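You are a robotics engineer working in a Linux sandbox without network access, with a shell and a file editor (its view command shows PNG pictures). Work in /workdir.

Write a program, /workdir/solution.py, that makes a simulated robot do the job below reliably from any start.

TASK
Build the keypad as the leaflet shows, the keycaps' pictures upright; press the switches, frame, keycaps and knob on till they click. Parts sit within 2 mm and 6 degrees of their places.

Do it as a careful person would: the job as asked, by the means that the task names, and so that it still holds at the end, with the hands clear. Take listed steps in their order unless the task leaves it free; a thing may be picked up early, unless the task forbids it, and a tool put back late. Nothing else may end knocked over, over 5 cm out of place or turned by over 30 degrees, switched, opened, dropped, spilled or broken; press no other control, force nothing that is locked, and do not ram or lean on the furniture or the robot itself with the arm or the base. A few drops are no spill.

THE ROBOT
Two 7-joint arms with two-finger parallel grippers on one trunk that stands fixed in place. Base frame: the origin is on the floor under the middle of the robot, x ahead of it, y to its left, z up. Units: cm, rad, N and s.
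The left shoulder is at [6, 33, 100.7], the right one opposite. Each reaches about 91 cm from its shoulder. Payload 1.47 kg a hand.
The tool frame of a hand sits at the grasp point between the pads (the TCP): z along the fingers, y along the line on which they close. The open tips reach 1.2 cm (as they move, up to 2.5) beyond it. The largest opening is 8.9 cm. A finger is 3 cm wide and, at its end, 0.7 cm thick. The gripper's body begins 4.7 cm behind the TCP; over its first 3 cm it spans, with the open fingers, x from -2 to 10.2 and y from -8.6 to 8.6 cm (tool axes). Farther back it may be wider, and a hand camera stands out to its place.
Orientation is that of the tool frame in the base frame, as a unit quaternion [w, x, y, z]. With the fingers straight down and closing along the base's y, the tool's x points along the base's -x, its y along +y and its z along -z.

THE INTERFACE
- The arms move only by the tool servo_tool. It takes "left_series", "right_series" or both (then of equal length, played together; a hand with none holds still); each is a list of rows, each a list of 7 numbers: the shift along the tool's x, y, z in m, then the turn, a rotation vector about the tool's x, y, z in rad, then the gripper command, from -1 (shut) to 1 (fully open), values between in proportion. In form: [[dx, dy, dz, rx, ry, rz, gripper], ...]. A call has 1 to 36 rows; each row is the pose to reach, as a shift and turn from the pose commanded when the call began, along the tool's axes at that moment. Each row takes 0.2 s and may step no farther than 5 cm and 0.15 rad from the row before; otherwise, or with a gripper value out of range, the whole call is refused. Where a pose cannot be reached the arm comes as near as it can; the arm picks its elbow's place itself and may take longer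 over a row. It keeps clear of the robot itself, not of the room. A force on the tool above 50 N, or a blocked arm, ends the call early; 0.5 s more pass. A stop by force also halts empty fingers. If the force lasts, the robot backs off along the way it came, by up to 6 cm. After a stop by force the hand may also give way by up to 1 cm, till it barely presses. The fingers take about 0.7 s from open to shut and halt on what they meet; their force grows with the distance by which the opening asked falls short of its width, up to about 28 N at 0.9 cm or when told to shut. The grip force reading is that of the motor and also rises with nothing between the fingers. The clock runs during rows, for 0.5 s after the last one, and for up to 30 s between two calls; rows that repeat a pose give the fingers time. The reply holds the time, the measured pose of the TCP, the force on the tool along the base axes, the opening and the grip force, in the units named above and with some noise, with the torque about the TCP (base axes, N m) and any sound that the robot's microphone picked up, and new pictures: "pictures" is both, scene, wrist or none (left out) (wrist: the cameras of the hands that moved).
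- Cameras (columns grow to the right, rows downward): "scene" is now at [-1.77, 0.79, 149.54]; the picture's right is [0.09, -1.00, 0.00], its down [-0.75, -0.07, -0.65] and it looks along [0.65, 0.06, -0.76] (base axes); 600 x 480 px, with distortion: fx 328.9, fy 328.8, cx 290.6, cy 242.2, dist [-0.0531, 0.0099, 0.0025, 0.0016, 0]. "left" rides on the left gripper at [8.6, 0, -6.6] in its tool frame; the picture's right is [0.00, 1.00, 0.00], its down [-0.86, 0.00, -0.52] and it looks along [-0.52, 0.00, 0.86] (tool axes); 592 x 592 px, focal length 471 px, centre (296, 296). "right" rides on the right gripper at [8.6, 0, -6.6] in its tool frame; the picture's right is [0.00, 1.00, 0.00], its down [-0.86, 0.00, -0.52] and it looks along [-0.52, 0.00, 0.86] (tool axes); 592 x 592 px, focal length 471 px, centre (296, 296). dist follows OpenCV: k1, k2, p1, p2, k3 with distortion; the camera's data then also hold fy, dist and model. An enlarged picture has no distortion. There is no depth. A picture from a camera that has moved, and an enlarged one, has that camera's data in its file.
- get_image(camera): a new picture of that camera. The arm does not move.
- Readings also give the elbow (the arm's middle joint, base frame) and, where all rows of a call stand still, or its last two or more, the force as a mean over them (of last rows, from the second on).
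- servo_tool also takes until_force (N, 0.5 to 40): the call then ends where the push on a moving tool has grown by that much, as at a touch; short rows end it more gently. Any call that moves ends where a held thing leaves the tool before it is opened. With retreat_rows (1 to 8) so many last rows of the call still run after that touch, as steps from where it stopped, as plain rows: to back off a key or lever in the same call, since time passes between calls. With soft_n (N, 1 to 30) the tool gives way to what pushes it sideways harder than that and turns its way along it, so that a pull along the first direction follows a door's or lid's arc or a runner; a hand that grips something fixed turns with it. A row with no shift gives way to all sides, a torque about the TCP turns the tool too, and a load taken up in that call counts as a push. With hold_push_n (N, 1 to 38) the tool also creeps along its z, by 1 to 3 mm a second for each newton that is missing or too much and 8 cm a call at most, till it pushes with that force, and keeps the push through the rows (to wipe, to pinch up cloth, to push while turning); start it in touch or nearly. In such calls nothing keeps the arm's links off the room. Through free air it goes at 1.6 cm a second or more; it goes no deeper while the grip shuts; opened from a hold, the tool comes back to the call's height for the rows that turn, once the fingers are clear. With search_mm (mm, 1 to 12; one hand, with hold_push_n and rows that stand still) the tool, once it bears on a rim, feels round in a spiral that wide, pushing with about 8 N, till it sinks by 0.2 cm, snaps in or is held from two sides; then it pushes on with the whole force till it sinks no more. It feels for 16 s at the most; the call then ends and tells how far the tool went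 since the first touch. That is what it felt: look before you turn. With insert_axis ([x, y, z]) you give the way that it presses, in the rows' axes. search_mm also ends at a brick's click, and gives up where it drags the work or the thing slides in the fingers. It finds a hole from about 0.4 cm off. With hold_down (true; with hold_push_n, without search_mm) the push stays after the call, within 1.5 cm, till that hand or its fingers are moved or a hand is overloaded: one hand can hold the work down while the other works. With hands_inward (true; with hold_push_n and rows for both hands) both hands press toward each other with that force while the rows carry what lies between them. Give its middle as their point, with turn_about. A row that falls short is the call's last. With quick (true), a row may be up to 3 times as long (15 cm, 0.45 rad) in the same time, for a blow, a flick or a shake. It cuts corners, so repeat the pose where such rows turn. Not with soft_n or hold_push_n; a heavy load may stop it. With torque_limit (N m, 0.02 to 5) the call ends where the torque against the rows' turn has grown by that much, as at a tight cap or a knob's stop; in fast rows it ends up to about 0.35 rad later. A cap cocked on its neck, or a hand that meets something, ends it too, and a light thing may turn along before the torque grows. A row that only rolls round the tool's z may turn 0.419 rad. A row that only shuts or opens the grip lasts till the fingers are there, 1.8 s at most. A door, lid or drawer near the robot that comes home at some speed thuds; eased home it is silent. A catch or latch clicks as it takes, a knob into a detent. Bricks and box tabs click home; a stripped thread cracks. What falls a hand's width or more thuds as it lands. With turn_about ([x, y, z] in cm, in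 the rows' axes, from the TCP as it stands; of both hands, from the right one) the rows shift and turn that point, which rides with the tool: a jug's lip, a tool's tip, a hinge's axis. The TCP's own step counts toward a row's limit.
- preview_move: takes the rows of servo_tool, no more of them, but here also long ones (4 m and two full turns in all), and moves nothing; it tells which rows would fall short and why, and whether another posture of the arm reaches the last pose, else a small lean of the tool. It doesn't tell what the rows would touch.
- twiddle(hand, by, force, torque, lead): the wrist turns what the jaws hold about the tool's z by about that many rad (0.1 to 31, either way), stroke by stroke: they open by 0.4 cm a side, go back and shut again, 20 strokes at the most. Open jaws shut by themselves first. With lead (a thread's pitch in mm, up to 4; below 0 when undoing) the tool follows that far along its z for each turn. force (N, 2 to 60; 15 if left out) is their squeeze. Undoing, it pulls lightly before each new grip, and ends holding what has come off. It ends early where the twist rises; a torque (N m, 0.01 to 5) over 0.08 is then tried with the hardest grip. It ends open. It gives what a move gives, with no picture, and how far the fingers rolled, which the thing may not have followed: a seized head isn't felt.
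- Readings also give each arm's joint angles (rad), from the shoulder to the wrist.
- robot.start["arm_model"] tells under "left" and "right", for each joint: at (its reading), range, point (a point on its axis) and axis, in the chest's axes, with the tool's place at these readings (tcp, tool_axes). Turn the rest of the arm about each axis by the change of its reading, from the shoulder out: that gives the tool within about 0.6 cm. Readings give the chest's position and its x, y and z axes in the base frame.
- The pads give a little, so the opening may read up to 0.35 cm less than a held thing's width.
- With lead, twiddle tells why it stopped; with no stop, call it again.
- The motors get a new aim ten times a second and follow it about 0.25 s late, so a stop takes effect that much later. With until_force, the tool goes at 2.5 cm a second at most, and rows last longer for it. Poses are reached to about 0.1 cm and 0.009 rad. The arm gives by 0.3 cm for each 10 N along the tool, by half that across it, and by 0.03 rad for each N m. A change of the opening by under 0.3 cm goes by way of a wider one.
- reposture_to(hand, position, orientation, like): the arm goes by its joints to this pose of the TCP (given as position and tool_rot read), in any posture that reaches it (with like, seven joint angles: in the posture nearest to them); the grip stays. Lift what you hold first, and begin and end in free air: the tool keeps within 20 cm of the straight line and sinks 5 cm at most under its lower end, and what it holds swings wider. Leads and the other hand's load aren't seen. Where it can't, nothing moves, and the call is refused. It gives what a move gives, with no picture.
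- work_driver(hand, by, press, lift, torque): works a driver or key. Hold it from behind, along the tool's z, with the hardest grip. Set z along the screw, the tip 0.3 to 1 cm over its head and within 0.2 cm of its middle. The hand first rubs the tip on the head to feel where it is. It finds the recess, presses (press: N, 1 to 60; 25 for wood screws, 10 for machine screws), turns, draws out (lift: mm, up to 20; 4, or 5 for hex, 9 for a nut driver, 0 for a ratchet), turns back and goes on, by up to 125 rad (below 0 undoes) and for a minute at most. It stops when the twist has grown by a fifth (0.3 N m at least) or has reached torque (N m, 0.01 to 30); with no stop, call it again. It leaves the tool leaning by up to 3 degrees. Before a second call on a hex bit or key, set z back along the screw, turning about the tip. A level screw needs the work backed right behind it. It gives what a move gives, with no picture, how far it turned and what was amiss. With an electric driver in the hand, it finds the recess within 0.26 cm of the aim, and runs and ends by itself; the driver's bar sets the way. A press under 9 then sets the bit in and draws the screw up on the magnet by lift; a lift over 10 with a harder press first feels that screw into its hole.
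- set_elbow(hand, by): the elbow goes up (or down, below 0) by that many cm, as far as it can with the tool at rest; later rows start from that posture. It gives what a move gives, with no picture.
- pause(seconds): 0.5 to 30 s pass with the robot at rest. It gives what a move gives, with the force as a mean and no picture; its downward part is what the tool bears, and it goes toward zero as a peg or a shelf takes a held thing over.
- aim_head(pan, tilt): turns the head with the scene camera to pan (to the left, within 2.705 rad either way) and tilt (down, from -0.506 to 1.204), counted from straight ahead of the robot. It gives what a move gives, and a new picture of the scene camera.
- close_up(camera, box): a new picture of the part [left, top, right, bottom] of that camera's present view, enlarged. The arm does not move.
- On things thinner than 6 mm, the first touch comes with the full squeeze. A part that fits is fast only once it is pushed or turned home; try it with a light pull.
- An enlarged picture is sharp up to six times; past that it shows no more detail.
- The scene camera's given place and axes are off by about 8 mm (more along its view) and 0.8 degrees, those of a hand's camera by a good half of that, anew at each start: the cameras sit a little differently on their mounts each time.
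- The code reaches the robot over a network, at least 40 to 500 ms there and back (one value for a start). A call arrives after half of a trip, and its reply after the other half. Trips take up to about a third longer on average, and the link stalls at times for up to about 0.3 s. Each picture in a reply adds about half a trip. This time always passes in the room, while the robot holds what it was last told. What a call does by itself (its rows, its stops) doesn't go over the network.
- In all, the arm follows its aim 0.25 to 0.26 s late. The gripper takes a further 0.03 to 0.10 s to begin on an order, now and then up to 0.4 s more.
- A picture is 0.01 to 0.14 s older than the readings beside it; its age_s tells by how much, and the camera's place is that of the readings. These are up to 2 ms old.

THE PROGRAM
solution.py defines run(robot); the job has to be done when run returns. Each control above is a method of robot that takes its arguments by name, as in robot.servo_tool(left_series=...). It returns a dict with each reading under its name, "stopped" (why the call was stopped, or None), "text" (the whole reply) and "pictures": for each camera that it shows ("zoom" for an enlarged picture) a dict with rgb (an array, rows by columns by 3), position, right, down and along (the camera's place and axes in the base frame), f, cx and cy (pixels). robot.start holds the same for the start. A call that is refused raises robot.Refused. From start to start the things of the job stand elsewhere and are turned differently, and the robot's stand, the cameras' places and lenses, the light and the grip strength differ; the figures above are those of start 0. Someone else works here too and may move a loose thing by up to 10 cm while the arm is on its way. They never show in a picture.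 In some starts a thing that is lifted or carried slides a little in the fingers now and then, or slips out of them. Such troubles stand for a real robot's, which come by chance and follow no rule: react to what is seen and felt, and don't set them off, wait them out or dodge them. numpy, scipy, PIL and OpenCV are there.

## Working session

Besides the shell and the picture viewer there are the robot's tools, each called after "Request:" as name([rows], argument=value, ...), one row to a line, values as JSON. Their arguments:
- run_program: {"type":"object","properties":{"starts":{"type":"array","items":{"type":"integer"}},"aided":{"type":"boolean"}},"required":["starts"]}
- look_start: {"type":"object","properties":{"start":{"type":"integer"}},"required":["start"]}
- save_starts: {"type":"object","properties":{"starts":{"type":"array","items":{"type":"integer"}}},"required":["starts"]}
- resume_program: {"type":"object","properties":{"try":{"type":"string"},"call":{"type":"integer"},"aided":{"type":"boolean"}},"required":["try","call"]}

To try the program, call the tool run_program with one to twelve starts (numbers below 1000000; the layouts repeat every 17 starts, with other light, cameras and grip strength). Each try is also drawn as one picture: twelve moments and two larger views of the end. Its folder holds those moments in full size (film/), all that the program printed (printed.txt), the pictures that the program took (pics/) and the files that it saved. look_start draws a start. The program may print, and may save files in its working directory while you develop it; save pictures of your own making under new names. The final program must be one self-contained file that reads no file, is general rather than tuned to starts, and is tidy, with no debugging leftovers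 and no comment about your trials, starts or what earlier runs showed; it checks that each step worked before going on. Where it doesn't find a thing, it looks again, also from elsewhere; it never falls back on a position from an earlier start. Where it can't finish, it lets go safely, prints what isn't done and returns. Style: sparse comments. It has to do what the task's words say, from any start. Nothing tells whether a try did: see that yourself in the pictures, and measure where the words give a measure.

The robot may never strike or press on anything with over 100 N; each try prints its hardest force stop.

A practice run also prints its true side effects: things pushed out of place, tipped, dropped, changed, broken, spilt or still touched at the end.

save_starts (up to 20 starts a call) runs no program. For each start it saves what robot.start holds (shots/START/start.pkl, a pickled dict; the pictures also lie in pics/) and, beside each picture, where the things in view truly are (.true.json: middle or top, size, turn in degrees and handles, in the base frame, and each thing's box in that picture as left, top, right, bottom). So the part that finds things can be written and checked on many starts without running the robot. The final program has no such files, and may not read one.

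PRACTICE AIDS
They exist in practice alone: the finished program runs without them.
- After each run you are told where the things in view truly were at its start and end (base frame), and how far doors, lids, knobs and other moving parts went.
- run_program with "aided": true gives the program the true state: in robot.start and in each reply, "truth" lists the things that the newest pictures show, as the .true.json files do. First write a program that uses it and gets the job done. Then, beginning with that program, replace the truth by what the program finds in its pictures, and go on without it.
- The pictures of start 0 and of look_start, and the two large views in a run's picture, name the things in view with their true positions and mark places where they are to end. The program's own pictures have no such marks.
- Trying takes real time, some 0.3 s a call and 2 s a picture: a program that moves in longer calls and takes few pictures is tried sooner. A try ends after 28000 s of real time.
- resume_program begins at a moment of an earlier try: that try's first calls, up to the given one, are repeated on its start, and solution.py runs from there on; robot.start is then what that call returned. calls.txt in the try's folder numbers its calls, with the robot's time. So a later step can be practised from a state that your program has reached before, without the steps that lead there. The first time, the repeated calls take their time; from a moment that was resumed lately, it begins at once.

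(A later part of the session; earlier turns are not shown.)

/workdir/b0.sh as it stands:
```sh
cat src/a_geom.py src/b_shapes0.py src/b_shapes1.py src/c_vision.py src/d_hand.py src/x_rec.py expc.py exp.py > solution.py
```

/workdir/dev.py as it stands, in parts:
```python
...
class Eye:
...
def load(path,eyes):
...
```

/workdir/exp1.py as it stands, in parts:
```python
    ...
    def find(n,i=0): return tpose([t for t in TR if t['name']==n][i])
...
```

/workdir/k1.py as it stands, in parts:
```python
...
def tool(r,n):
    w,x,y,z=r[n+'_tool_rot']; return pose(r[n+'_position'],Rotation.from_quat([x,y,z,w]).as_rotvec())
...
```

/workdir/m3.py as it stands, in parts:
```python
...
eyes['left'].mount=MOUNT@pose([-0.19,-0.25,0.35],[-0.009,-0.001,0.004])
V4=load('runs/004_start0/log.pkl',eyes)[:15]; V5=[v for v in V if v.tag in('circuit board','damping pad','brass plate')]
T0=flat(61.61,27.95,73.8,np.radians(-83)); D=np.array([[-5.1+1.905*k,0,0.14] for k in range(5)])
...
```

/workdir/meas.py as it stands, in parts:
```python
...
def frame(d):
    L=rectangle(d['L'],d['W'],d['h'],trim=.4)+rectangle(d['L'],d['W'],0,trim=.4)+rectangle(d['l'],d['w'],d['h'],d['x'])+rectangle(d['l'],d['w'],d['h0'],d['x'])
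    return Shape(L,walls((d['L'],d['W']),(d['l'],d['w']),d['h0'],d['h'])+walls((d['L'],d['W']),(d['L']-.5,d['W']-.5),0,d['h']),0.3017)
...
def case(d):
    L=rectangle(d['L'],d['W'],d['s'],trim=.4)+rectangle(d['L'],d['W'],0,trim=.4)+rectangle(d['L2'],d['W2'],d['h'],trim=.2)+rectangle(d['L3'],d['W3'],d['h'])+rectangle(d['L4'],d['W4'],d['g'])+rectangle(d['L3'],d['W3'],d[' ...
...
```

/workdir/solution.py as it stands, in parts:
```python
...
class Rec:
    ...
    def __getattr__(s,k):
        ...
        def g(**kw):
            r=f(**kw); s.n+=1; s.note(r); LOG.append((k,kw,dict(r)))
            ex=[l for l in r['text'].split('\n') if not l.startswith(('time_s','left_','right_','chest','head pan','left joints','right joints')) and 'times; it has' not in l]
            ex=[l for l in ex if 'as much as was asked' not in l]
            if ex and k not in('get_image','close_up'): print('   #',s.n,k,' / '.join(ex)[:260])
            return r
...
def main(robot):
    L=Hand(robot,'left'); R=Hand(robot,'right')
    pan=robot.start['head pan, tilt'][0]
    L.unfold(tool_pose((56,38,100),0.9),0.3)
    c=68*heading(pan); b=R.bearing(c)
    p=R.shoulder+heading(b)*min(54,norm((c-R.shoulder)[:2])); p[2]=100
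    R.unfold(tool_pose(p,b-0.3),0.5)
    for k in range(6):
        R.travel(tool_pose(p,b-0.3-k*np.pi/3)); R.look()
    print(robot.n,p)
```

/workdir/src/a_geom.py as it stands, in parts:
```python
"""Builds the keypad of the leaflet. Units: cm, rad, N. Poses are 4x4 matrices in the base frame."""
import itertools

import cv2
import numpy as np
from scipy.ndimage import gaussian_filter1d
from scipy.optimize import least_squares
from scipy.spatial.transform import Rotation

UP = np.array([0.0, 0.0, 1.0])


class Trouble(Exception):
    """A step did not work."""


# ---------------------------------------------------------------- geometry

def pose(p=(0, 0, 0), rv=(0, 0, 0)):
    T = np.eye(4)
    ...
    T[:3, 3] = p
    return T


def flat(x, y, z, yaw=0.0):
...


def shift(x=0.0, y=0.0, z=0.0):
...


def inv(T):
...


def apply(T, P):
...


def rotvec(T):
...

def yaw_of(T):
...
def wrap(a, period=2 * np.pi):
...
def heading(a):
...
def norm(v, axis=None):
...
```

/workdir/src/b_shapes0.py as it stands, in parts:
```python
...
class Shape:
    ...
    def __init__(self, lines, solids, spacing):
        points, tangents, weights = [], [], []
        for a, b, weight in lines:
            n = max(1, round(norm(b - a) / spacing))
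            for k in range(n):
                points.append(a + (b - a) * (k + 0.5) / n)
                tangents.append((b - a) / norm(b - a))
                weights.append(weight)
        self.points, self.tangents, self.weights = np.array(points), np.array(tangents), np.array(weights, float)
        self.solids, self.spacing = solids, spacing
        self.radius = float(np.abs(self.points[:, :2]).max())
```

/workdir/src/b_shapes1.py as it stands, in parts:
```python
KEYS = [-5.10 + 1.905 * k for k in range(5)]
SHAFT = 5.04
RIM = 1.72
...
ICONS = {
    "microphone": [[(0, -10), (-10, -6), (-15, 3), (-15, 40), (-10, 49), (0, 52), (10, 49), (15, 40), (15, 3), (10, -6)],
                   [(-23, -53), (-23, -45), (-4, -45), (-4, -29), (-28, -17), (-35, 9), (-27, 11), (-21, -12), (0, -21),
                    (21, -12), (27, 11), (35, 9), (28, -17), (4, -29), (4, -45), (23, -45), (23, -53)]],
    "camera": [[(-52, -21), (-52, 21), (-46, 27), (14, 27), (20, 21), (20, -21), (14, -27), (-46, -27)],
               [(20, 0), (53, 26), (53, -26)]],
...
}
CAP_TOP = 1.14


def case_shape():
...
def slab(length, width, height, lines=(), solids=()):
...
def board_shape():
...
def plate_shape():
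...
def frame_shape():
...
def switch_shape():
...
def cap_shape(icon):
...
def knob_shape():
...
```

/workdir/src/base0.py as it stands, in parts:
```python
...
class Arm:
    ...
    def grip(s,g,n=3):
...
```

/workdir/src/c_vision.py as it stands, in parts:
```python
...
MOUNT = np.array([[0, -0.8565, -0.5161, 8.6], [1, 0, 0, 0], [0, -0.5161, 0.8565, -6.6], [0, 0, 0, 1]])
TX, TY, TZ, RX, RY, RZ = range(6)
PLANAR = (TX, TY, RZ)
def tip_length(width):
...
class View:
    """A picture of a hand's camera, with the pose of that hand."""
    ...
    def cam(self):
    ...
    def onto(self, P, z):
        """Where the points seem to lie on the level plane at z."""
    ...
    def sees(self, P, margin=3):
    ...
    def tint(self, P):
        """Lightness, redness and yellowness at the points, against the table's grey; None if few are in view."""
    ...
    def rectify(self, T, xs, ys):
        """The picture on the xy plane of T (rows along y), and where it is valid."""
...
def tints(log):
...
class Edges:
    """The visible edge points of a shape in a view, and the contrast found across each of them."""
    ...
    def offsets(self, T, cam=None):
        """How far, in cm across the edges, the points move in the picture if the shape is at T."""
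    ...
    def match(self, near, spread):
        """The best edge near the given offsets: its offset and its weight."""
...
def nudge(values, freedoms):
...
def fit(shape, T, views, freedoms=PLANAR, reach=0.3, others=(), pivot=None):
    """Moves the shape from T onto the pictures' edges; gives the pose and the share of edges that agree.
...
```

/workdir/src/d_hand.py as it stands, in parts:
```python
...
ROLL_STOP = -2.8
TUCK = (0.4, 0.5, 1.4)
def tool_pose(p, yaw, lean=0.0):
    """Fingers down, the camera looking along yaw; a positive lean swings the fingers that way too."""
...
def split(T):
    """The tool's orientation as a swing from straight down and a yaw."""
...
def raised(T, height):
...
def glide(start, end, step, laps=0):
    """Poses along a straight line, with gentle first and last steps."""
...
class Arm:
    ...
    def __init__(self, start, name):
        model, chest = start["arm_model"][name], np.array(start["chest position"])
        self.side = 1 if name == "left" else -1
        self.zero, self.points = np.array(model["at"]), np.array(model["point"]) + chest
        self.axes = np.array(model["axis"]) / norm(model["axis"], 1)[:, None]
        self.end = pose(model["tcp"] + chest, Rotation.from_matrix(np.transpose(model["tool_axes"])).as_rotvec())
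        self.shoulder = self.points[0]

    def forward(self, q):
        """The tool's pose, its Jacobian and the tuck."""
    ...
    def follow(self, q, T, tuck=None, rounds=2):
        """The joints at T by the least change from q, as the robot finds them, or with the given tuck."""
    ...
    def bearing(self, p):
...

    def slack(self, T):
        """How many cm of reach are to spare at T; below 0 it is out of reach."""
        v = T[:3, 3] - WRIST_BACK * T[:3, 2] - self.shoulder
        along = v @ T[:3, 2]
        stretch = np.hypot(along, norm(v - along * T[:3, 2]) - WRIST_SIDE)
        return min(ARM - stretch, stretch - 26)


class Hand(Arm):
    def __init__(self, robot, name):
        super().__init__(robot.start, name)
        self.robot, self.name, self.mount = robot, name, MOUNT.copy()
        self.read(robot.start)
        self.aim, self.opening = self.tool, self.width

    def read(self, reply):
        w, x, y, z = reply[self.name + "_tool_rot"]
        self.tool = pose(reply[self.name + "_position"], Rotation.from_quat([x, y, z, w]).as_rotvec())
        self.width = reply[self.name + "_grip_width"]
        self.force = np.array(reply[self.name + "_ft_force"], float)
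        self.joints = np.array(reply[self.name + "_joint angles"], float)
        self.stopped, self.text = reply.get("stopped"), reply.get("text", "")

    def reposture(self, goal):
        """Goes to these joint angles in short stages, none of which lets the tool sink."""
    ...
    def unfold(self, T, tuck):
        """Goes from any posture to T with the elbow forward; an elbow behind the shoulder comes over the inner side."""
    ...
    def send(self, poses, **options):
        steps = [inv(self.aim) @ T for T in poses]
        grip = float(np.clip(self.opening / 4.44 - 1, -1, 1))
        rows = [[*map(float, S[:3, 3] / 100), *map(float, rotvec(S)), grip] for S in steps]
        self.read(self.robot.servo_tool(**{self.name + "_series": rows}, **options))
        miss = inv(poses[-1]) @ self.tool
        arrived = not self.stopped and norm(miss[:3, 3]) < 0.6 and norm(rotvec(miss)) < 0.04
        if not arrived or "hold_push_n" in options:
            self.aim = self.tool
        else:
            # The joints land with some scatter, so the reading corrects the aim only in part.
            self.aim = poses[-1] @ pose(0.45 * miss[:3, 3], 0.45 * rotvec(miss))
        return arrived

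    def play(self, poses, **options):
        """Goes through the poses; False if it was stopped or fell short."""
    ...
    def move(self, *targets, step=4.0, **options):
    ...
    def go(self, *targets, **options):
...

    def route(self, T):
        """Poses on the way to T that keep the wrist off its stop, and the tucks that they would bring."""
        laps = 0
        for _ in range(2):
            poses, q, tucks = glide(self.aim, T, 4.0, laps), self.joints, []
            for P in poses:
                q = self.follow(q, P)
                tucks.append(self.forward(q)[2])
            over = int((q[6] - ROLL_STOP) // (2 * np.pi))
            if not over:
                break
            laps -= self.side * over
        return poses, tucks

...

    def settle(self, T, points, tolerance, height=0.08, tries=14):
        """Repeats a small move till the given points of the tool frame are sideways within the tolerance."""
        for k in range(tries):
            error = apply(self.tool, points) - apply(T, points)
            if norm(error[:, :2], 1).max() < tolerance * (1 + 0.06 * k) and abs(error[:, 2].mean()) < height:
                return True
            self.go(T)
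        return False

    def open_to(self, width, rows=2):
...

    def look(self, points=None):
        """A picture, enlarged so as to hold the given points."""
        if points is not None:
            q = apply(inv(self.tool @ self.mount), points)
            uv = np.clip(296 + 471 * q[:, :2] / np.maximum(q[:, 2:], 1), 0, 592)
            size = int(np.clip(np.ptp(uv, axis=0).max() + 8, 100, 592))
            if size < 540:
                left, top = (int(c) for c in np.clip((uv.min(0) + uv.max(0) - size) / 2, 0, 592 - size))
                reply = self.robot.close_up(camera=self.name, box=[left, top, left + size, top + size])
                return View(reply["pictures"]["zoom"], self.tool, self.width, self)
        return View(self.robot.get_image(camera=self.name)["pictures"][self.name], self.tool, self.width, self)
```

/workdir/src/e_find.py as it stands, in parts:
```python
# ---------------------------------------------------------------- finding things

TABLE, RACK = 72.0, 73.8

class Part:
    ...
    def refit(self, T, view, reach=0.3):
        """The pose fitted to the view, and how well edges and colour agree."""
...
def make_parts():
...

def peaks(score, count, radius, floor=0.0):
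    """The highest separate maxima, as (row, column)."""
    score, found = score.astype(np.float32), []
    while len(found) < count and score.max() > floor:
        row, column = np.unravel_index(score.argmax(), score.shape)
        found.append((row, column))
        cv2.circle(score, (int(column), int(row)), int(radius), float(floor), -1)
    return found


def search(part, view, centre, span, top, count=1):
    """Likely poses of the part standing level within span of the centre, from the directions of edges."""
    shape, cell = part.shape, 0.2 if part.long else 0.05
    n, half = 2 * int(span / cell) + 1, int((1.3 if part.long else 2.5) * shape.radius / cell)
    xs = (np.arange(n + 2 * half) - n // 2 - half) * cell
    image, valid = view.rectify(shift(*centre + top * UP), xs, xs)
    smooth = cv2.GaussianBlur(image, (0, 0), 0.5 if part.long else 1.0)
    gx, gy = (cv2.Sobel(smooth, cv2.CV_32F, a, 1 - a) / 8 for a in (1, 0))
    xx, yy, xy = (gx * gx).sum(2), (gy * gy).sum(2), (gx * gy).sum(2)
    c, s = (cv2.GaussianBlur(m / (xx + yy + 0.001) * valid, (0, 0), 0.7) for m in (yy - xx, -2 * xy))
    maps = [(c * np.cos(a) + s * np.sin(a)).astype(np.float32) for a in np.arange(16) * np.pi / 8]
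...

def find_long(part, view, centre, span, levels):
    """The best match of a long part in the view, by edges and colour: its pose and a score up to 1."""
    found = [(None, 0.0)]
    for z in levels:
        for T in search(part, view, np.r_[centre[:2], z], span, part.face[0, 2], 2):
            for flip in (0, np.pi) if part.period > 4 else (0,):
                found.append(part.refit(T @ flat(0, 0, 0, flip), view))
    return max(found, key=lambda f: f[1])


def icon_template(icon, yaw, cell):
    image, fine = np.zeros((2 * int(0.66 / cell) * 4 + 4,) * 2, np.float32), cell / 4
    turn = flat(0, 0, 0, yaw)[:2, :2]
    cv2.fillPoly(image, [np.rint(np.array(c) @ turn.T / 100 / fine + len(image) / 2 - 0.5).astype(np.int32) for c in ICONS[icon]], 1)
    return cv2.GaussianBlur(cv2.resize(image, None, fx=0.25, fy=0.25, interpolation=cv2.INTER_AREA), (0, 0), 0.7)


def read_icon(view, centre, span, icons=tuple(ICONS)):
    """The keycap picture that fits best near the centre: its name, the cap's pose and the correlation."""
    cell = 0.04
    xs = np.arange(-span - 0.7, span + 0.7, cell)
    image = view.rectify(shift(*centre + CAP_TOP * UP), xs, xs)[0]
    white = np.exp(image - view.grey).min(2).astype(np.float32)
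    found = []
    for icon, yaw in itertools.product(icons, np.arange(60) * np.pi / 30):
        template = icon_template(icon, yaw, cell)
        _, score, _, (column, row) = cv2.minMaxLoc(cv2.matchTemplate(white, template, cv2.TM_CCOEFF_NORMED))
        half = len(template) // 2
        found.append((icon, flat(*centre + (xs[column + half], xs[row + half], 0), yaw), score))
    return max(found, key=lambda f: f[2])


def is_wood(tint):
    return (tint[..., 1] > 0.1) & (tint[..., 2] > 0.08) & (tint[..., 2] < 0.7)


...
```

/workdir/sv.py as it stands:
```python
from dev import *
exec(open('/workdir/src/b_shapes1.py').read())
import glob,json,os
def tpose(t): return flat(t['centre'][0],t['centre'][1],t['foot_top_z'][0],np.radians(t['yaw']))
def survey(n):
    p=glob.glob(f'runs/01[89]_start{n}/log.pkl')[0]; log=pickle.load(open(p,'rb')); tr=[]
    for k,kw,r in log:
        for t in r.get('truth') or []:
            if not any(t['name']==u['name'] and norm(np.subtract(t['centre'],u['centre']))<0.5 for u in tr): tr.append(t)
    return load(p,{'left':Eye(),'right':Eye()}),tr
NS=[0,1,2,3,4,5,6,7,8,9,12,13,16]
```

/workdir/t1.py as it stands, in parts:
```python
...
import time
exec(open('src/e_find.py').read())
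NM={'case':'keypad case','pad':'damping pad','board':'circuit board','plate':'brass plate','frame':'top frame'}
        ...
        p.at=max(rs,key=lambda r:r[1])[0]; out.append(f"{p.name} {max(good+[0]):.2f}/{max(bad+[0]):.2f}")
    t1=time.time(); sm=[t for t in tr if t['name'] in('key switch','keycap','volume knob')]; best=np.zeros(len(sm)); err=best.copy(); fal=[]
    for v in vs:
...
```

View /workdir/v/a.png

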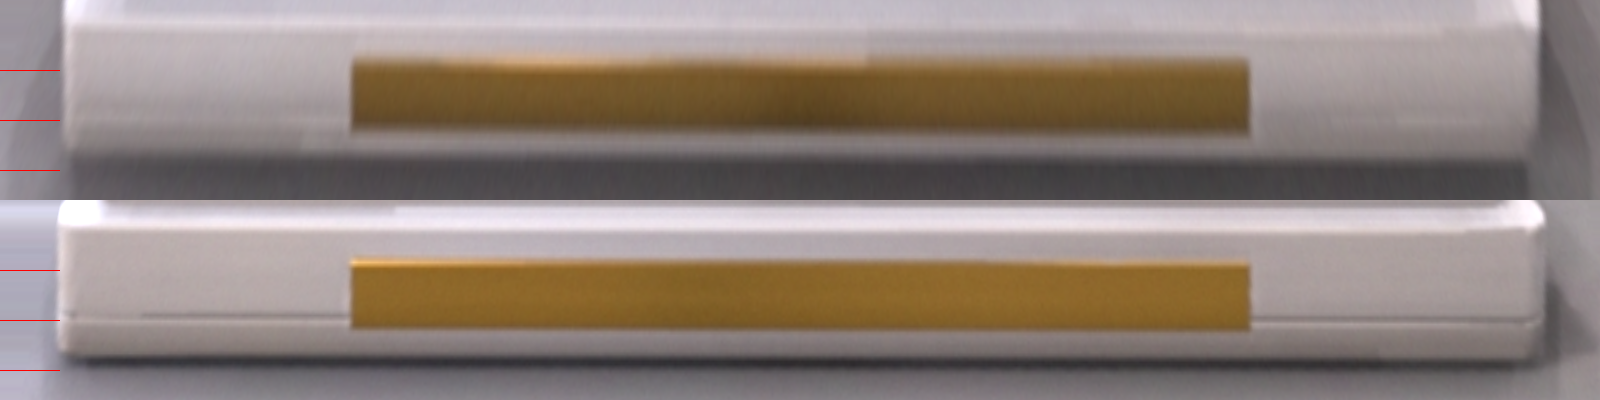

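```bash
cd /workdir; export OMP_NUM_THREADS=1; python3 - <<'E'
s=open('src/b_shapes0.py').read()
s=s.replace('''        self.radius = float(np.abs(self.points[:, :2]).max())
''','''        self.radius = float(np.abs(self.points[:, :2]).max())

    def plus(self, other, offset):
        """This shape with another one added at the offset."""
        both = copy.copy(self)
        both.points = np.vstack([self.points, other.points + offset])
        both.tangents = np.vstack([self.tangents, other.tangents])
        both.weights = np.r_[self.weights, other.weights * np.sqrt(other.spacing / self.spacing)]
        both.solids = self.solids + [np.c_[s[:, :3], s[:, 3] + s[:, :3] @ offset] for s in other.solids]
        return both
''')
open('src/b_shapes0.py','w').write(s)
s=open('src/a_geom.py').read()
s=s.replace('import itertools','import copy\nimport itertools').replace('from scipy.optimize import least_squares\n','from scipy.optimize import least_squares\n')
open('src/a_geom.py','w').write(s)
s=open('src/c_vision.py').read()
s+='''def calibrate(eye, shape, T, views):
    """Corrects the camera's mount so that all views agree on one level pose of the shape, and gives that pose."""
    for reach, spread in ((0.6, 0.06), (0.25, 0.05), (0.1, 0.035)):
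        matches = []
        for view in views:
            seen, agree = fit(shape, T, [view], PLANAR + (TZ,), reach)
            if agree > 0.3:
                edges = Edges(shape, seen, view, 0.2)
                found, sure = edges.match(np.zeros(edges.count), spread)
                matches.append((edges, found, np.sqrt(sure / (1 + (found / 0.03) ** 2))))
        if len(matches) < 4:
            raise Trouble("the case is not seen well enough to set the camera by it")

        def misfit(x):
            at, change = T @ nudge(x[:3], PLANAR), nudge(x[3:], range(6))
            return np.concatenate([(e.offsets(at, e.view.cam @ change) - found) * w for e, found, w in matches])

        x = least_squares(misfit, np.zeros(9), loss="soft_l1", f_scale=0.03).x
        T, eye.mount = T @ nudge(x[:3], PLANAR), eye.mount @ nudge(x[3:], range(6))
    return T


'''
open('src/c_vision.py','w').write(s)

s=open('src/d_hand.py').read()
s=s.replace('''    def slack(self, T):''','''    def roll(self, T):
        """About the angle of the last joint at T."""
        return (self.side * (split(T)[1] - self.bearing(T[:3, 3])) + 0.4) % (2 * np.pi) + ROLL_STOP

    def slack(self, T):''')
s=s.replace('''        self.read(robot.start)
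''','''        self.lens = robot.start["pictures"][name]
        self.read(robot.start)
''')
s=s.replace('''        self.aim, self.opening = self.tool, self.width
''','''        self.aim, self.opening = self.tool, self.width
        self.clicks, self.parked, self.calibrated = 0, False, False
''')
s=s.replace('''        self.read(self.robot.servo_tool(**{self.name + "_series": rows}, **options))
''','''        reply = self.robot.servo_tool(**{self.name + "_series": rows}, **options)
        self.read(reply)
        self.clicks += any(word in str(reply.get("heard")) for word in ("snap", "click"))
''')
s=s.replace('''        self.stopped, self.text = reply.get("stopped"), reply.get("text", "")
''','''        self.stopped = reply.get("stopped")
''')
a=s.index('    def route(self'); b=s.index('    def settle(')
s=s[:a]+'''    def route(self, T, step):
        """Poses on the way to T that keep the wrist off its stop, and the tucks that they would bring."""
        laps = 0
        for _ in range(2):
            poses, q, tucks = glide(self.aim, T, step, laps), self.joints, []
            for P in poses:
                q = self.follow(q, P)
                tucks.append(self.forward(q)[2])
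            over = int((q[6] - ROLL_STOP) // (2 * np.pi))
            if not over:
                break
            laps -= self.side * over
        return poses, tucks

    def travel(self, T, step=4.0, floor=None):
        """Goes to T through free air with the elbow in, away from the room; floor gives the least height at a pose."""
        poses, tucks = self.route(T, step)
        change = max(TUCK[0] - min(tucks), min(0, TUCK[2] - max(tucks)))
        if abs(change) > 0.02:
            tuck = self.forward(self.joints)[2] + change + 0.12 * np.sign(change)
            self.reposture(np.clip(self.follow(self.joints, self.aim, tuck, 6), -3, 3))
            poses = self.route(T, step)[0]
        if floor:
            k = np.arange(len(poses))
            heights = (np.array([max(P[2, 3], floor(P)) for P in poses]) - 1.2 * np.abs(k[:, None] - k)).max(1)
            poses = [raised(P, z - P[2, 3]) for P, z in zip(poses, heights)]
            poses = glide(self.aim, raised(self.aim, max(0, heights[0] - self.aim[2, 3])), 1.5) + poses
        if not self.play(poses):
            raise Trouble(f"the {self.name} hand did not get through ({self.stopped})")

'''+s[b:]
a=s.index('    def look(self')
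s=s[:a]+'''    def look(self, points=None):
        """A picture, enlarged so as to hold the given points."""
        if points is not None:
            q, full = apply(inv(self.tool @ self.mount), points), len(self.lens["rgb"])
            uv = np.clip([self.lens["cx"], self.lens["cy"]] + self.lens["f"] * q[:, :2] / np.maximum(q[:, 2:], 1), 0, full)
            size = int(np.clip(np.ptp(uv, axis=0).max() + 8, full / 6 + 1, full))
            if size < 0.9 * full:
                left, top = (int(c) for c in np.clip((uv.min(0) + uv.max(0) - size) / 2, 0, full - size))
                reply = self.robot.close_up(camera=self.name, box=[left, top, left + size, top + size])
                return View(reply["pictures"]["zoom"], self.tool, self.width, self)
        return View(self.robot.get_image(camera=self.name)["pictures"][self.name], self.tool, self.width, self)


'''
open('src/d_hand.py','w').write(s)
E
cat > t2.py <<'E'
from sv import *
exec(open('src/e_find.py').read())
E=Eye(); E.mount=MOUNT@pose([-0.161,-0.241,0.358],[-0.0078,-0.0026,0.0027]); F=Eye(); F.mount=MOUNT@pose([-0.118,0.291,0.211],[0.009,0.001,0])
import time
vs=load('runs/004_start0/log.pkl',{'left':E,'right':F}); P=make_parts()
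tr=json.load(open('shots/0/pics/000_scene.true.json'))['things']
sm=[t for t in tr if t['name'] in('key switch','keycap','volume knob')]
rng=np.random.default_rng(0)
for v in vs[3:22]+vs[-12:]:
    c=v.onto(apply(v.cam,[*((np.array([296,296])-v.centre)/v.f),1]),72.7); t=min(sm,key=lambda t:norm(np.subtract(t['centre'],c)))
    if norm(np.subtract(t['centre'],c))>3: continue
    c=np.r_[t['centre'][:2]+rng.normal(0,.3,2),72]; t0=time.time()
    ic,T,s=read_icon(v,c,1.0); o=[ic,round(s,2),round(np.degrees(wrap(yaw_of(T)))),round(time.time()-t0,1)]
    for p in(P[5],P[-1]):
        r=[p.refit(T,v) for T in search(p,v,c,1.0,1.03 if p.name=='switch' else 1.7,2)]
        if r: T,a=max(r,key=lambda x:x[1]); o+=[p.name,round(a,2),round(norm(T[:2,3]-t['centre'][:2]),2),v.tint(apply(T,[(x,y,1.03 if p.name=='switch' else 1.75) for x in(-.55,0,.55) for y in(-.55,.55)])).round(2)]
    print(t['name'],t['yaw'],*o,round(time.time()-t0,1))
E
timeout 500 python3 t2.py
```

```text
(no output)
```

```bash
cd /workdir; export OMP_NUM_THREADS=1; sed -i 's/np.array(\[296,296\])-v.centre/np.array(v.rgb.shape[1::-1])\/2-v.centre/; s/apply(v.cam,\[\*((\(.*\))\/v.f),1\]),72.7)/apply(v.cam,[*((\1)\/v.f),1]),72.7)/' t2.py; sed -i 's/>3: continue/>3: print("skip",c,v.rgb.shape); continue/' t2.py; timeout 500 python3 t2.py | cut -c1-200
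```

```text
skip [62.219 28.198 72.7  ] (592, 592, 3)
skip [61.765 28.564 72.7  ] (592, 592, 3)
skip [61.806 27.959 72.7  ] (592, 592, 3)
skip [61.443 28.315 72.7  ] (592, 592, 3)
skip [61.201 28.099 72.7  ] (592, 592, 3)
skip [61.532 28.143 72.7  ] (592, 592, 3)
skip [61.177 27.781 72.7  ] (592, 592, 3)
skip [61.451 27.218 72.7  ] (592, 592, 3)
skip [61.357 27.851 72.7  ] (592, 592, 3)
skip [60.878 28.04  72.7  ] (592, 592, 3)
skip [61.803 28.687 72.7  ] (592, 592, 3)
skip [61.748 28.577 72.7  ] (592, 592, 3)
skip [61.724 28.584 72.7  ] (592, 592, 3)
skip [61.724 28.59  72.7  ] (592, 592, 3)
skip [61.733 28.596 72.7  ] (592, 592, 3)
skip [61.729 28.566 72.7  ] (592, 592, 3)
skip [61.729 28.566 72.7  ] (592, 592, 3)
skip [61.745 28.61  72.7  ] (592, 592, 3)
skip [61.751 28.604 72.7  ] (592, 592, 3)
skip [61.763 28.565 72.7  ] (592, 592, 3)
skip [61.74  28.583 72.7  ] (592, 592, 3)
skip [61.771 28.578 72.7  ] (592, 592, 3)
skip [61.771 28.578 72.7  ] (592, 592, 3)
skip [61.77  28.588 72.7  ] (592, 592, 3)
skip [61.761 28.557 72.7  ] (592, 592, 3)
skip [61.734 28.551 72.7  ] (592, 592, 3)
skip [61.748 28.568 72.7  ] (592, 592, 3)
skip [61.742 28.562 72.7  ] (592, 592, 3)
skip [61.752 28.553 72.7  ] (592, 592, 3)
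skip [61.763 28.589 72.7  ] (592, 592, 3)
skip [61.757 28.564 72.7  ] (592, 592, 3)
```

```bash
cd /workdir; export OMP_NUM_THREADS=1; sed -i "s/runs\/004_start0/runs\/005_start0/; s/for v in vs\[3:22\]+vs\[-12:\]:/for v in [v for v in vs if v.tag and (v.tag[:3]=='cap' or v.tag=='switch')]:/" t2.py; timeout 500 python3 t2.py | cut -c1-200; python3 -c "
import pickle
for r in ('003','004','005','006'):
    try: print(r,[kw.get('tag') for k,kw,x in pickle.load(open(f'runs/{r}_start0/log.pkl','rb')) if x.get('pictures')])
    except Exception as e: print(r,e)
" | cut -c1-900
```

```text
keycap 117.0 microphone 0.87 120 0.3 switch 0.3 0.2 [ 0.05  0.32 -0.04] knob 0.01 0.65 [ 0.03  0.33 -0.05] 0.6
keycap 117.0 microphone 0.88 114 0.2 switch 0.32 0.03 [-0.01  0.31 -0.04] knob 0.01 0.73 [-0.02  0.31 -0.04] 0.4
keycap 42.0 camera 0.97 42 0.1 switch 0.47 0.12 [ 0.1  -0.24  0.26] knob 0.01 0.58 [ 0.1  -0.23  0.27] 0.6
keycap 42.0 camera 0.98 42 0.3 switch 0.34 0.14 [ 0.06 -0.24  0.27] knob 0.01 0.74 [-0.02 -0.24  0.26] 0.7
keycap 127.0 screen 0.96 126 0.1 switch 0.49 0.23 [-0.02 -0.26 -0.27] knob 0.01 0.73 [-0.02 -0.27 -0.28] 0.4
keycap 127.0 screen 0.92 126 0.2 switch 0.44 0.68 [-0.17 -0.26 -0.28] knob 0.01 0.79 [-0.08 -0.27 -0.28] 0.5
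keycap 18.0 chat 0.98 18 0.3 switch 0.31 0.18 [0.2  0.15 0.65] knob 0.01 0.53 [0.23 0.15 0.68] 0.8
keycap 18.0 chat 0.98 18 0.2 switch 0.3 0.17 [0.16 0.15 0.67] knob 0.01 0.68 [0.15 0.14 0.65] 0.7
keycap 102.0 exit 0.94 102 0.2 switch 0.49 0.25 [-0.67 -0.01 -0.04] knob 0.01 0.82 [-0.63 -0.02 -0.03] 0.7
keycap 102.0 exit 0.95 102 0.2 switch 0.37 0.41 [-0.64 -0.03 -0.03] knob 0.01 0.73 [-0.67 -0.03 -0.07] 0.7
key switch -73.0 chat 0.5 -90 0.2 switch 0.93 0.04 [-0.67 -0.01 -0.04] knob 0.02 0.63 [-0.67 -0.01 -0.03] 0.7
keycap 42.0 camera 0.99 42 0.3 switch 0.42 0.29 [ 0.12 -0.24  0.26] knob 0.01 1.09 [-0.06 -0.16  0.16] 0.7
key switch -73.0 chat 0.45 -90 0.2 switch 1.0 0.04 [-0.67 -0.01 -0.06] knob 0.01 0.2 [-0.66 -0.   -0.07] 0.6
keycap 42.0 camera 0.98 42 0.2 switch 0.5 0.22 [ 0.09 -0.24  0.25] knob 0.01 0.97 [-0.03 -0.21  0.24] 0.5
key switch -73.0 chat 0.47 -174 0.1 switch 0.95 0.04 [-0.71 -0.01 -0.04] knob 0.01 0.62 [-0.74 -0.   -0.03] 0.4
keycap 42.0 camera 0.95 42 0.2 switch 0.25 0.19 [-0.   -0.22  0.24] knob 0.01 1.06 [-0.03 -0.22  0.23] 0.5
key switch -73.0 chat 0.51 -90 0.2 switch 0.99 0.05 [-0.56 -0.01  0.01] knob 0.0 1.31 [-0.6   0.08 -0.  ] 0.7
keycap 42.0 camera 0.97 42 0.2 switch 0.3 0.24 [ 0.07 -0.23  0.26] knob 0.0 0.79 [ 0.06 -0.02  0.02] 0.6
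key switch -73.0 chat 0.44 84 0.2 switch 1.0 0.04 [-0.6  -0.02 -0.04] knob 0.01 0.08 [-0.62 -0.   -0.04] 0.4
keycap 42.0 camera 0.97 42 0.1 switch 0.55 0.14 [ 0.01 -0.23  0.25] knob 0.01 0.74 [ 0.01 -0.22  0.24] 0.4
key switch -73.0 chat 0.49 6 0.2 switch 0.93 0.07 [-0.59 -0.01 -0.06] knob 0.01 0.68 [-0.6  -0.02 -0.05] 0.6
keycap 42.0 camera 0.98 42 0.2 switch 0.42 0.09 [ 0.09 -0.24  0.25] knob 0.01 1.71 [-0.2  -0.19  0.17] 0.7
key switch -73.0 chat 0.47 96 0.2 switch 1.0 0.06 [-0.46  0.02 -0.03] knob 0.01 0.1 [-0.43  0.02 -0.03] 0.6
keycap 42.0 camera 0.94 42 0.2 switch 0.46 0.31 [ 0.11 -0.21  0.23] knob 0.01 0.74 [ 0.   -0.18  0.19] 0.6
key switch -73.0 chat 0.47 -66 0.2 switch 0.96 0.06 [-0.4 -0.  -0. ] knob 0.01 0.61 [-0.37 -0.    0.06] 0.7
keycap 42.0 camera 0.85 42 0.2 switch 0.56 0.63 [ 0.56  0.01 -0.02] knob 0.01 0.29 [ 0.06 -0.22  0.24] 0.5
key switch -73.0 chat 0.5 0 0.2 switch 1.0 0.04 [-0.53 -0.04 -0.06] knob 0.01 0.61 [-0.62 -0.02 -0.06] 0.7
keycap 42.0 camera 0.98 42 0.2 switch 0.27 0.22 [ 0.08 -0.24  0.26] knob 0.01 0.66 [ 0.31 -0.04  0.04] 0.6
003 [Errno 2] No such file or directory: 'runs/003_start0/log.pkl'
004 [None, None, None, None, None, None, None, None, None, None, None, None, None, None, None, None, None, None, None, None, None, None, None, None, None, None, None, None, None, None, None, None, None, None, None, None, None, None, None, None, None, None, None, None, None]
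005 ['damping pad', 'circuit board', 'circuit board', 'brass plate', 'top frame', 'damping pad', 'circuit board', 'circuit board', 'brass plate', 'top frame', 'damping pad', 'circuit board', 'circuit board', 'brass plate', 'top frame', 'damping pad', 'circuit board', 'circuit board', 'brass plate', 'top frame', 'keypad case', 'keypad case', 'keypad case', 'keypad case', 'keypad case', 'keypad case', 'keypad case', 'keypad case', 'keypad case', 'keypad case', 'keypad case', 'keypad case', 'keypad case', 'keypad case', 'keypad case', 'keypad case', 'keypad case', None, None, None, 'cap0', 'cap0', 'cap1', 'cap1', 'cap2', 'cap2', 'cap3', 'cap3', 'cap4', 'cap4', 'switch', 'cap1', 'switch', 'cap1', 'switch', 'cap1', 'switch', 'cap1', 'switch', 'cap1', 'switch', 'cap1', 'switch', 'cap1', 'switch', 'cap1', 'switch', 'cap1']
006 []
```

```bash
cd /workdir; export OMP_NUM_THREADS=1; cat > src/e_parts.py <<'E'
# ---------------------------------------------------------------- parts

TABLE, RACK = 72.0, 73.8


class Part:
    """A part of the keypad; at is its pose as last seen, and it looks the same after a turn by period.

    face holds points of its top that have its tint. grip is where the fingertips take it (x, z) and its width there.
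    It is let go at the height release over the case's bottom or, with none, pressed home from the height entry."""

    def __init__(self, name, shape, size, period, face, tint, grip=None, seat=None, entry=None, release=None):
        self.name, self.shape, self.size, self.period = name, shape, size, period
        self.long, self.tint = size[0] > 5, np.array(tint)
        xs = np.linspace(-5.5, 4, 9) if self.long else np.array([-1, 0, 1]) * face[0]
        self.face = np.array([(x, s * face[0], face[1]) for x in xs for s in (-1, 1)])
        self.grip, self.seat, self.entry, self.release = grip, seat, entry, release
        self.freedoms = PLANAR if period else (TX, TY)
        self.at = None

    def corners(self, T, margin=0.0):
        length, width, height = self.size
        return apply(T, list(itertools.product((-length / 2 - margin, length / 2 + margin),
                                               (-width / 2 - margin, width / 2 + margin), (0, height))))

    def likeness(self, tint):
        return np.exp(-0.5 * (((tint - self.tint) / (0.5, 0.2, 0.25)) ** 2).sum(-1))

    def refit(self, T, view, reach=0.3):
        """The pose fitted to the view, and how well edges and colour agree."""
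        T, agree = fit(self.shape, T, [view], self.freedoms, reach)
        tint = view.tint(apply(T, self.face))
        seen = min(1, view.sees(apply(T, self.shape.points)).mean() + 0.2)
        return T, 0.0 if tint is None else agree * seen * self.likeness(tint)

    def nearest(self, T, yaw):
        """Of the poses that look like T, the one that is turned most nearly to yaw."""
        turn = wrap(yaw - yaw_of(T))
        return T @ flat(0, 0, 0, round(turn / self.period) * self.period if self.period else turn)


def make_parts():
    """The parts in the leaflet's order."""
    half, whole = np.pi, 2 * np.pi
    parts = [
        Part("case", case_shape(), (15.11, 5.2, RIM), half, (2.08, RIM), (0.25, 0, 0)),
        Part("pad", slab(12.76, 2.54, 0.2), (12.76, 2.54, 0.2), half, (0.5, 0.2), (-0.56, -0.02, -0.05),
             (0, -0.12, 2.54), (0, 0, 0.51), 2.6, RIM + 0.2),
        Part("board", board_shape(), (12.87, 2.6, 2.2), whole, (0.9, 0.14), (-0.1, -0.35, 0.17),
             (SHAFT - 0.6, 0.22, 1.21), (0, 0, 0.71), 1.9, 1.35),
        Part("plate", plate_shape(), (13.67, 3.61, 0.26), whole, (1.25, 0.26), (0.3, 0.12, 0.42),
             (0, -0.12, 3.61), (0, 0, 1.45), 3.1, RIM + 0.2)]
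    parts += [Part("switch", switch_shape(), (1.565, 1.565, 1.61), half / 2, (0.58, 1.03), (-0.6, 0, -0.04),
                   (0.7, 0.6, 1.565), (x, 0, 1.2), 1.95) for x in KEYS]
    parts.append(Part("frame", frame_shape(), (15.26, 5.39, 0.9), half, (2.0, 0.9), (0.2, 0.1, 0.14),
                      (0, 0.25, 5.39), (0, 0, 1.44), 2.1))
    parts += [Part(icon, cap_shape(icon), (1.85, 1.85, CAP_TOP), whole, (0.63, CAP_TOP), CAP_TINTS[icon],
                   (0.7, 0.15, 1.85), (x, 0, 2.35), 3.05) for icon, x in zip(ICONS, KEYS)]
    return parts + [Part("knob", knob_shape(), (2.1, 2.1, 1.75), 0, (0.55, 1.75), (0.1, 0.2, 0.55),
                         (0.3, 0.9, 2.1), (SHAFT, 0, 1.9), 3.15)]


E
python3 - <<'E'
s=open('src/b_shapes1.py').read()
s=s.replace('CAP_TOP = 1.14\n','''CAP_TINTS = {"microphone": (0, 0.32, -0.04), "camera": (0.05, -0.23, 0.25), "screen": (-0.05, -0.26, -0.27),
             "chat": (0.2, 0.15, 0.65), "exit": (-0.65, -0.02, -0.04)}
CAP_TOP = 1.14
''')
open('src/b_shapes1.py','w').write(s)
s=open('src/e_find.py').read()
s='# ---------------------------------------------------------------- finding things\n\n'+s[s.index('def peaks('):]
s=s.replace('def search(part, view, centre, span, top, count=1):','def search(part, view, centre, span, count=2):')
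s=s.replace('shape, cell = part.shape, 0.2 if part.long else 0.05','shape, top, cell = part.shape, part.face[0, 2], 0.2 if part.long else 0.05')
a=s.index('def find_long'); b=s.index('def icon_template')
s=s[:a]+'''def find(part, view, centre, span):
    """The best match of the part in the view, standing level within span of the centre: its pose and a score."""
    if part.name in ICONS:
        icon, T, score = read_icon(view, centre, span)
        return (part.refit(T, view, 0.15)[0], score) if icon == part.name and score > 0.65 else (None, 0.0)
    flips = (0, np.pi) if part.period > 4 else (0,)
    found = [part.refit(T @ flat(0, 0, 0, flip), view) for T in search(part, view, centre, span) for flip in flips]
    return max(found + [(None, 0.0)], key=lambda f: f[1])


'''+s[b:]
s=s.replace('def icon_template','@functools.cache\ndef icon_template').replace('def read_icon(view, centre, span, icons=tuple(ICONS)):','def read_icon(view, centre, span):').replace('itertools.product(icons,','itertools.product(ICONS,')
a=s.index('def is_wood')
s=s[:a]+'''def wooden(tint):
    return (tint[..., 1] > 0.1) & (tint[..., 2] > 0.08) & (tint[..., 2] < 0.7)


def large(mask, cell):
    """The patches of the mask that are larger than any small part."""
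    _, labels, stats, _ = cv2.connectedComponentsWithStats(mask.astype(np.uint8), connectivity=4)
    return mask & (stats[labels, cv2.CC_STAT_AREA] * cell ** 2 > 10)


def standouts(view, outlines, thorough=False):
    """Small things that stand out from the table, outside the outlines: (place, score)."""
    cell, span = 0.2, 52
    origin, xs = np.r_[view.tool[:2, 3] - span, TABLE + 0.8], np.arange(0, 2 * span, cell)
    image, valid = view.rectify(shift(*origin), xs, xs)
    image = np.where(valid[..., None], image - view.grey, 0)
    ground = cv2.medianBlur(np.clip(image * 100 + 128, 0, 255).astype(np.uint8), 31).astype(np.float32) / 100 - 1.28
    odd = np.minimum(1, norm(tints(image - ground) / (0.55, 0.3, 0.3), 2)).astype(np.float32)
    if not thorough:
        odd[large(wooden(tints(image)), cell)] = 0
    for corners in outlines:
        cv2.fillConvexPoly(odd, cv2.convexHull(np.rint((view.onto(corners, origin[2]) - origin)[:, :2] / cell).astype(np.int32)), 0)
    radius = np.hypot(*np.mgrid[-14:15, -14:15]) * cell
    disc, ring = radius < 0.9, (radius > 1.8) & (radius < 2.7)
    score = cv2.filter2D(odd, -1, disc / disc.sum() - ring / ring.sum())
    score *= np.exp(-0.5 * ((tints(ground) / (0.6, 0.2, 0.2)) ** 2).sum(2))
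    score *= cv2.erode(valid.astype(np.uint8), disc.astype(np.uint8))
    score = cv2.GaussianBlur(score, (0, 0), 1.5)
    return [(np.r_[origin[:2] + (xs[c], xs[r]), TABLE], score[r, c])
            for r, c in peaks(score, 25, 2 / cell, 0.3 if thorough else 0.42)]


def strip_evidence(view, T):
    """Above 0 where the view shows the case's brass strip on the -y side of T, below 0 where it speaks against that."""
    total, eye = 0.0, apply(inv(T), view.cam[:3, 3])
    for side in (-1, 1):
        if side * eye[1] - 2.6 > 0.3 * eye[2]:
            tones = [view.tint(apply(T, [(x, 2.6 * side, 0.8) for x in xs]))
                     for xs in (np.linspace(-4, 4, 9), (-6.5, -6, -5.5), (5.5, 6, 6.5))]
            if all(t is not None for t in tones) and max(tones[1][2], tones[2][2]) < 0.15:
                total -= side * (tones[0][2] - (tones[1][2] + tones[2][2]) / 2 - 0.15)
    return total


class Bench:
    """A map of the table: where fixed things stand, and how far the parts were spread."""
    CELL, SIZE = 0.25, 480

    def __init__(self, hub, views):
        self.origin = np.r_[hub[:2] - self.CELL * self.SIZE / 2, TABLE + 0.4]
        xs, seen, wood = np.arange(self.SIZE) * self.CELL, 0, 0
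        for view in views:
            image, valid = view.rectify(shift(*self.origin), xs, xs)
            seen, wood = seen + valid, wood + (valid & wooden(tints(image - view.grey)))
        self.fixed = large(wood >= 0.4 * seen, self.CELL)

    def cells(self, P):
        return np.clip(np.rint((P - self.origin)[..., :2] / self.CELL), 0, self.SIZE - 1).astype(np.int32)

    def distances(self, blocked):
        """A function that tells how far points are from the blocked cells; it is below 0 inside them."""
        field = sum(s * self.CELL * cv2.distanceTransform(m.astype(np.uint8), cv2.DIST_L2, 5)
                    for s, m in ((1, ~blocked), (-1, blocked)))
        return lambda P: field[self.cells(P)[..., 1], self.cells(P)[..., 0]]

    def covered(self, outlines):
        mask = np.zeros(self.fixed.shape, np.uint8)
        for corners in outlines:
            cv2.fillConvexPoly(mask, cv2.convexHull(self.cells(corners)), 1)
        return mask > 0

    def room(self, outlines):
        return self.distances(self.fixed | self.covered(outlines))

    def depth(self, points):
        return self.distances(~self.covered([points]))


'''
open('src/e_find.py','w').write(s)
s=open('src/a_geom.py').read()
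s=s.replace('import itertools','import functools\nimport itertools')
open('src/a_geom.py','w').write(s)
E
cat > src/f_job.py <<'E'
# ---------------------------------------------------------------- the job

CRUISE = TABLE + 11
GAP = 1.4


class Grasp:
    """A way to hold a part: the tool's pose in the part's frame, and the part's width between the fingers."""

    def __init__(self, tool, width, lean=0.0):
        self.tool, self.width, self.lean = tool, width, lean

    def footprint(self):
        """Points, in the tool's frame, of the open fingers' ends."""
        xs = np.linspace(-1.5, 1.5 if abs(self.lean) < 0.2 else 0.3, 5)
        ys = (self.width + GAP) / 2 + np.array([0, 0.7])
        return np.array([(x, s * y, 2.4) for x in xs for y in ys for s in (-1, 1)])

    def body(self):
        """Corners of the gripper's body and camera, in the tool's frame."""
        half = 4.2 + (self.width + GAP) / 2
        return np.array([(x, s * y, z) for x, y, z in ((-2, half, -4.7), (10.2, 4, -4.7), (12, 3, -8)) for s in (-1, 1)])


def upright_grasp(x, y, z, yaw, width):
    return Grasp(tool_pose((x, y, z + tip_length(width)), yaw), width)


def leaning_grasp(yaw, lean, width):
    """A grasp with the fingers' lower corners, reaching away from under the camera."""
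    T = tool_pose((0, 0, 0), yaw, -lean)
    return Grasp(shift(*0.52 * UP - apply(T, (-1.1, 0, tip_length(width) - 0.4))) @ T, width, lean)


def fitting_grasps(part):
    """The grasps with which the part can be fitted, in the frame of its seat."""
    x, z, width = part.grip
    if part.long and part.at[2, 3] < TABLE + 1:
        z = max(z, 0.0)
    return [upright_grasp(x, 0, z, yaw, width) for yaw in ((0,) if part.name == "board" else (0, np.pi))]


def moving_grasps(part):
    """The grasps with which the part can be put elsewhere."""
    if part.name == "case":
        return [upright_grasp(0, y, 0.65, yaw, 1.25) for y in (-1.975, 1.975) for yaw in (0, np.pi)]
    if part.name == "frame":
        return [Grasp(pose((0, y, 0.35), (np.sign(y) * -lean, 0, 0)) @ upright_grasp(0, 0, 0, yaw, 1.45).tool, 1.45, lean)
                for y in (-1.97, 1.97) for yaw in (0, np.pi) for lean in (0, 0.1, 0.2, 0.3)]
    if part.long:
        return fitting_grasps(part)
    z, width = min(part.grip[1], 0.4), part.grip[2]
    grasps = [upright_grasp(*x * heading(yaw)[:2], z, yaw, width)
              for yaw in np.arange(4) * np.pi / 2 for x in (-0.7, 0, 0.7)]
    for yaw, lean in itertools.product(np.arange(16) * np.pi / 8, (0.7, 0.85, 1.0)):
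        across = width * (abs(np.cos(yaw)) + abs(np.sin(yaw))) if part.period else width
        grasps.append(leaning_grasp(yaw, lean, across))
    return grasps


class Job:
    def __init__(self, robot):
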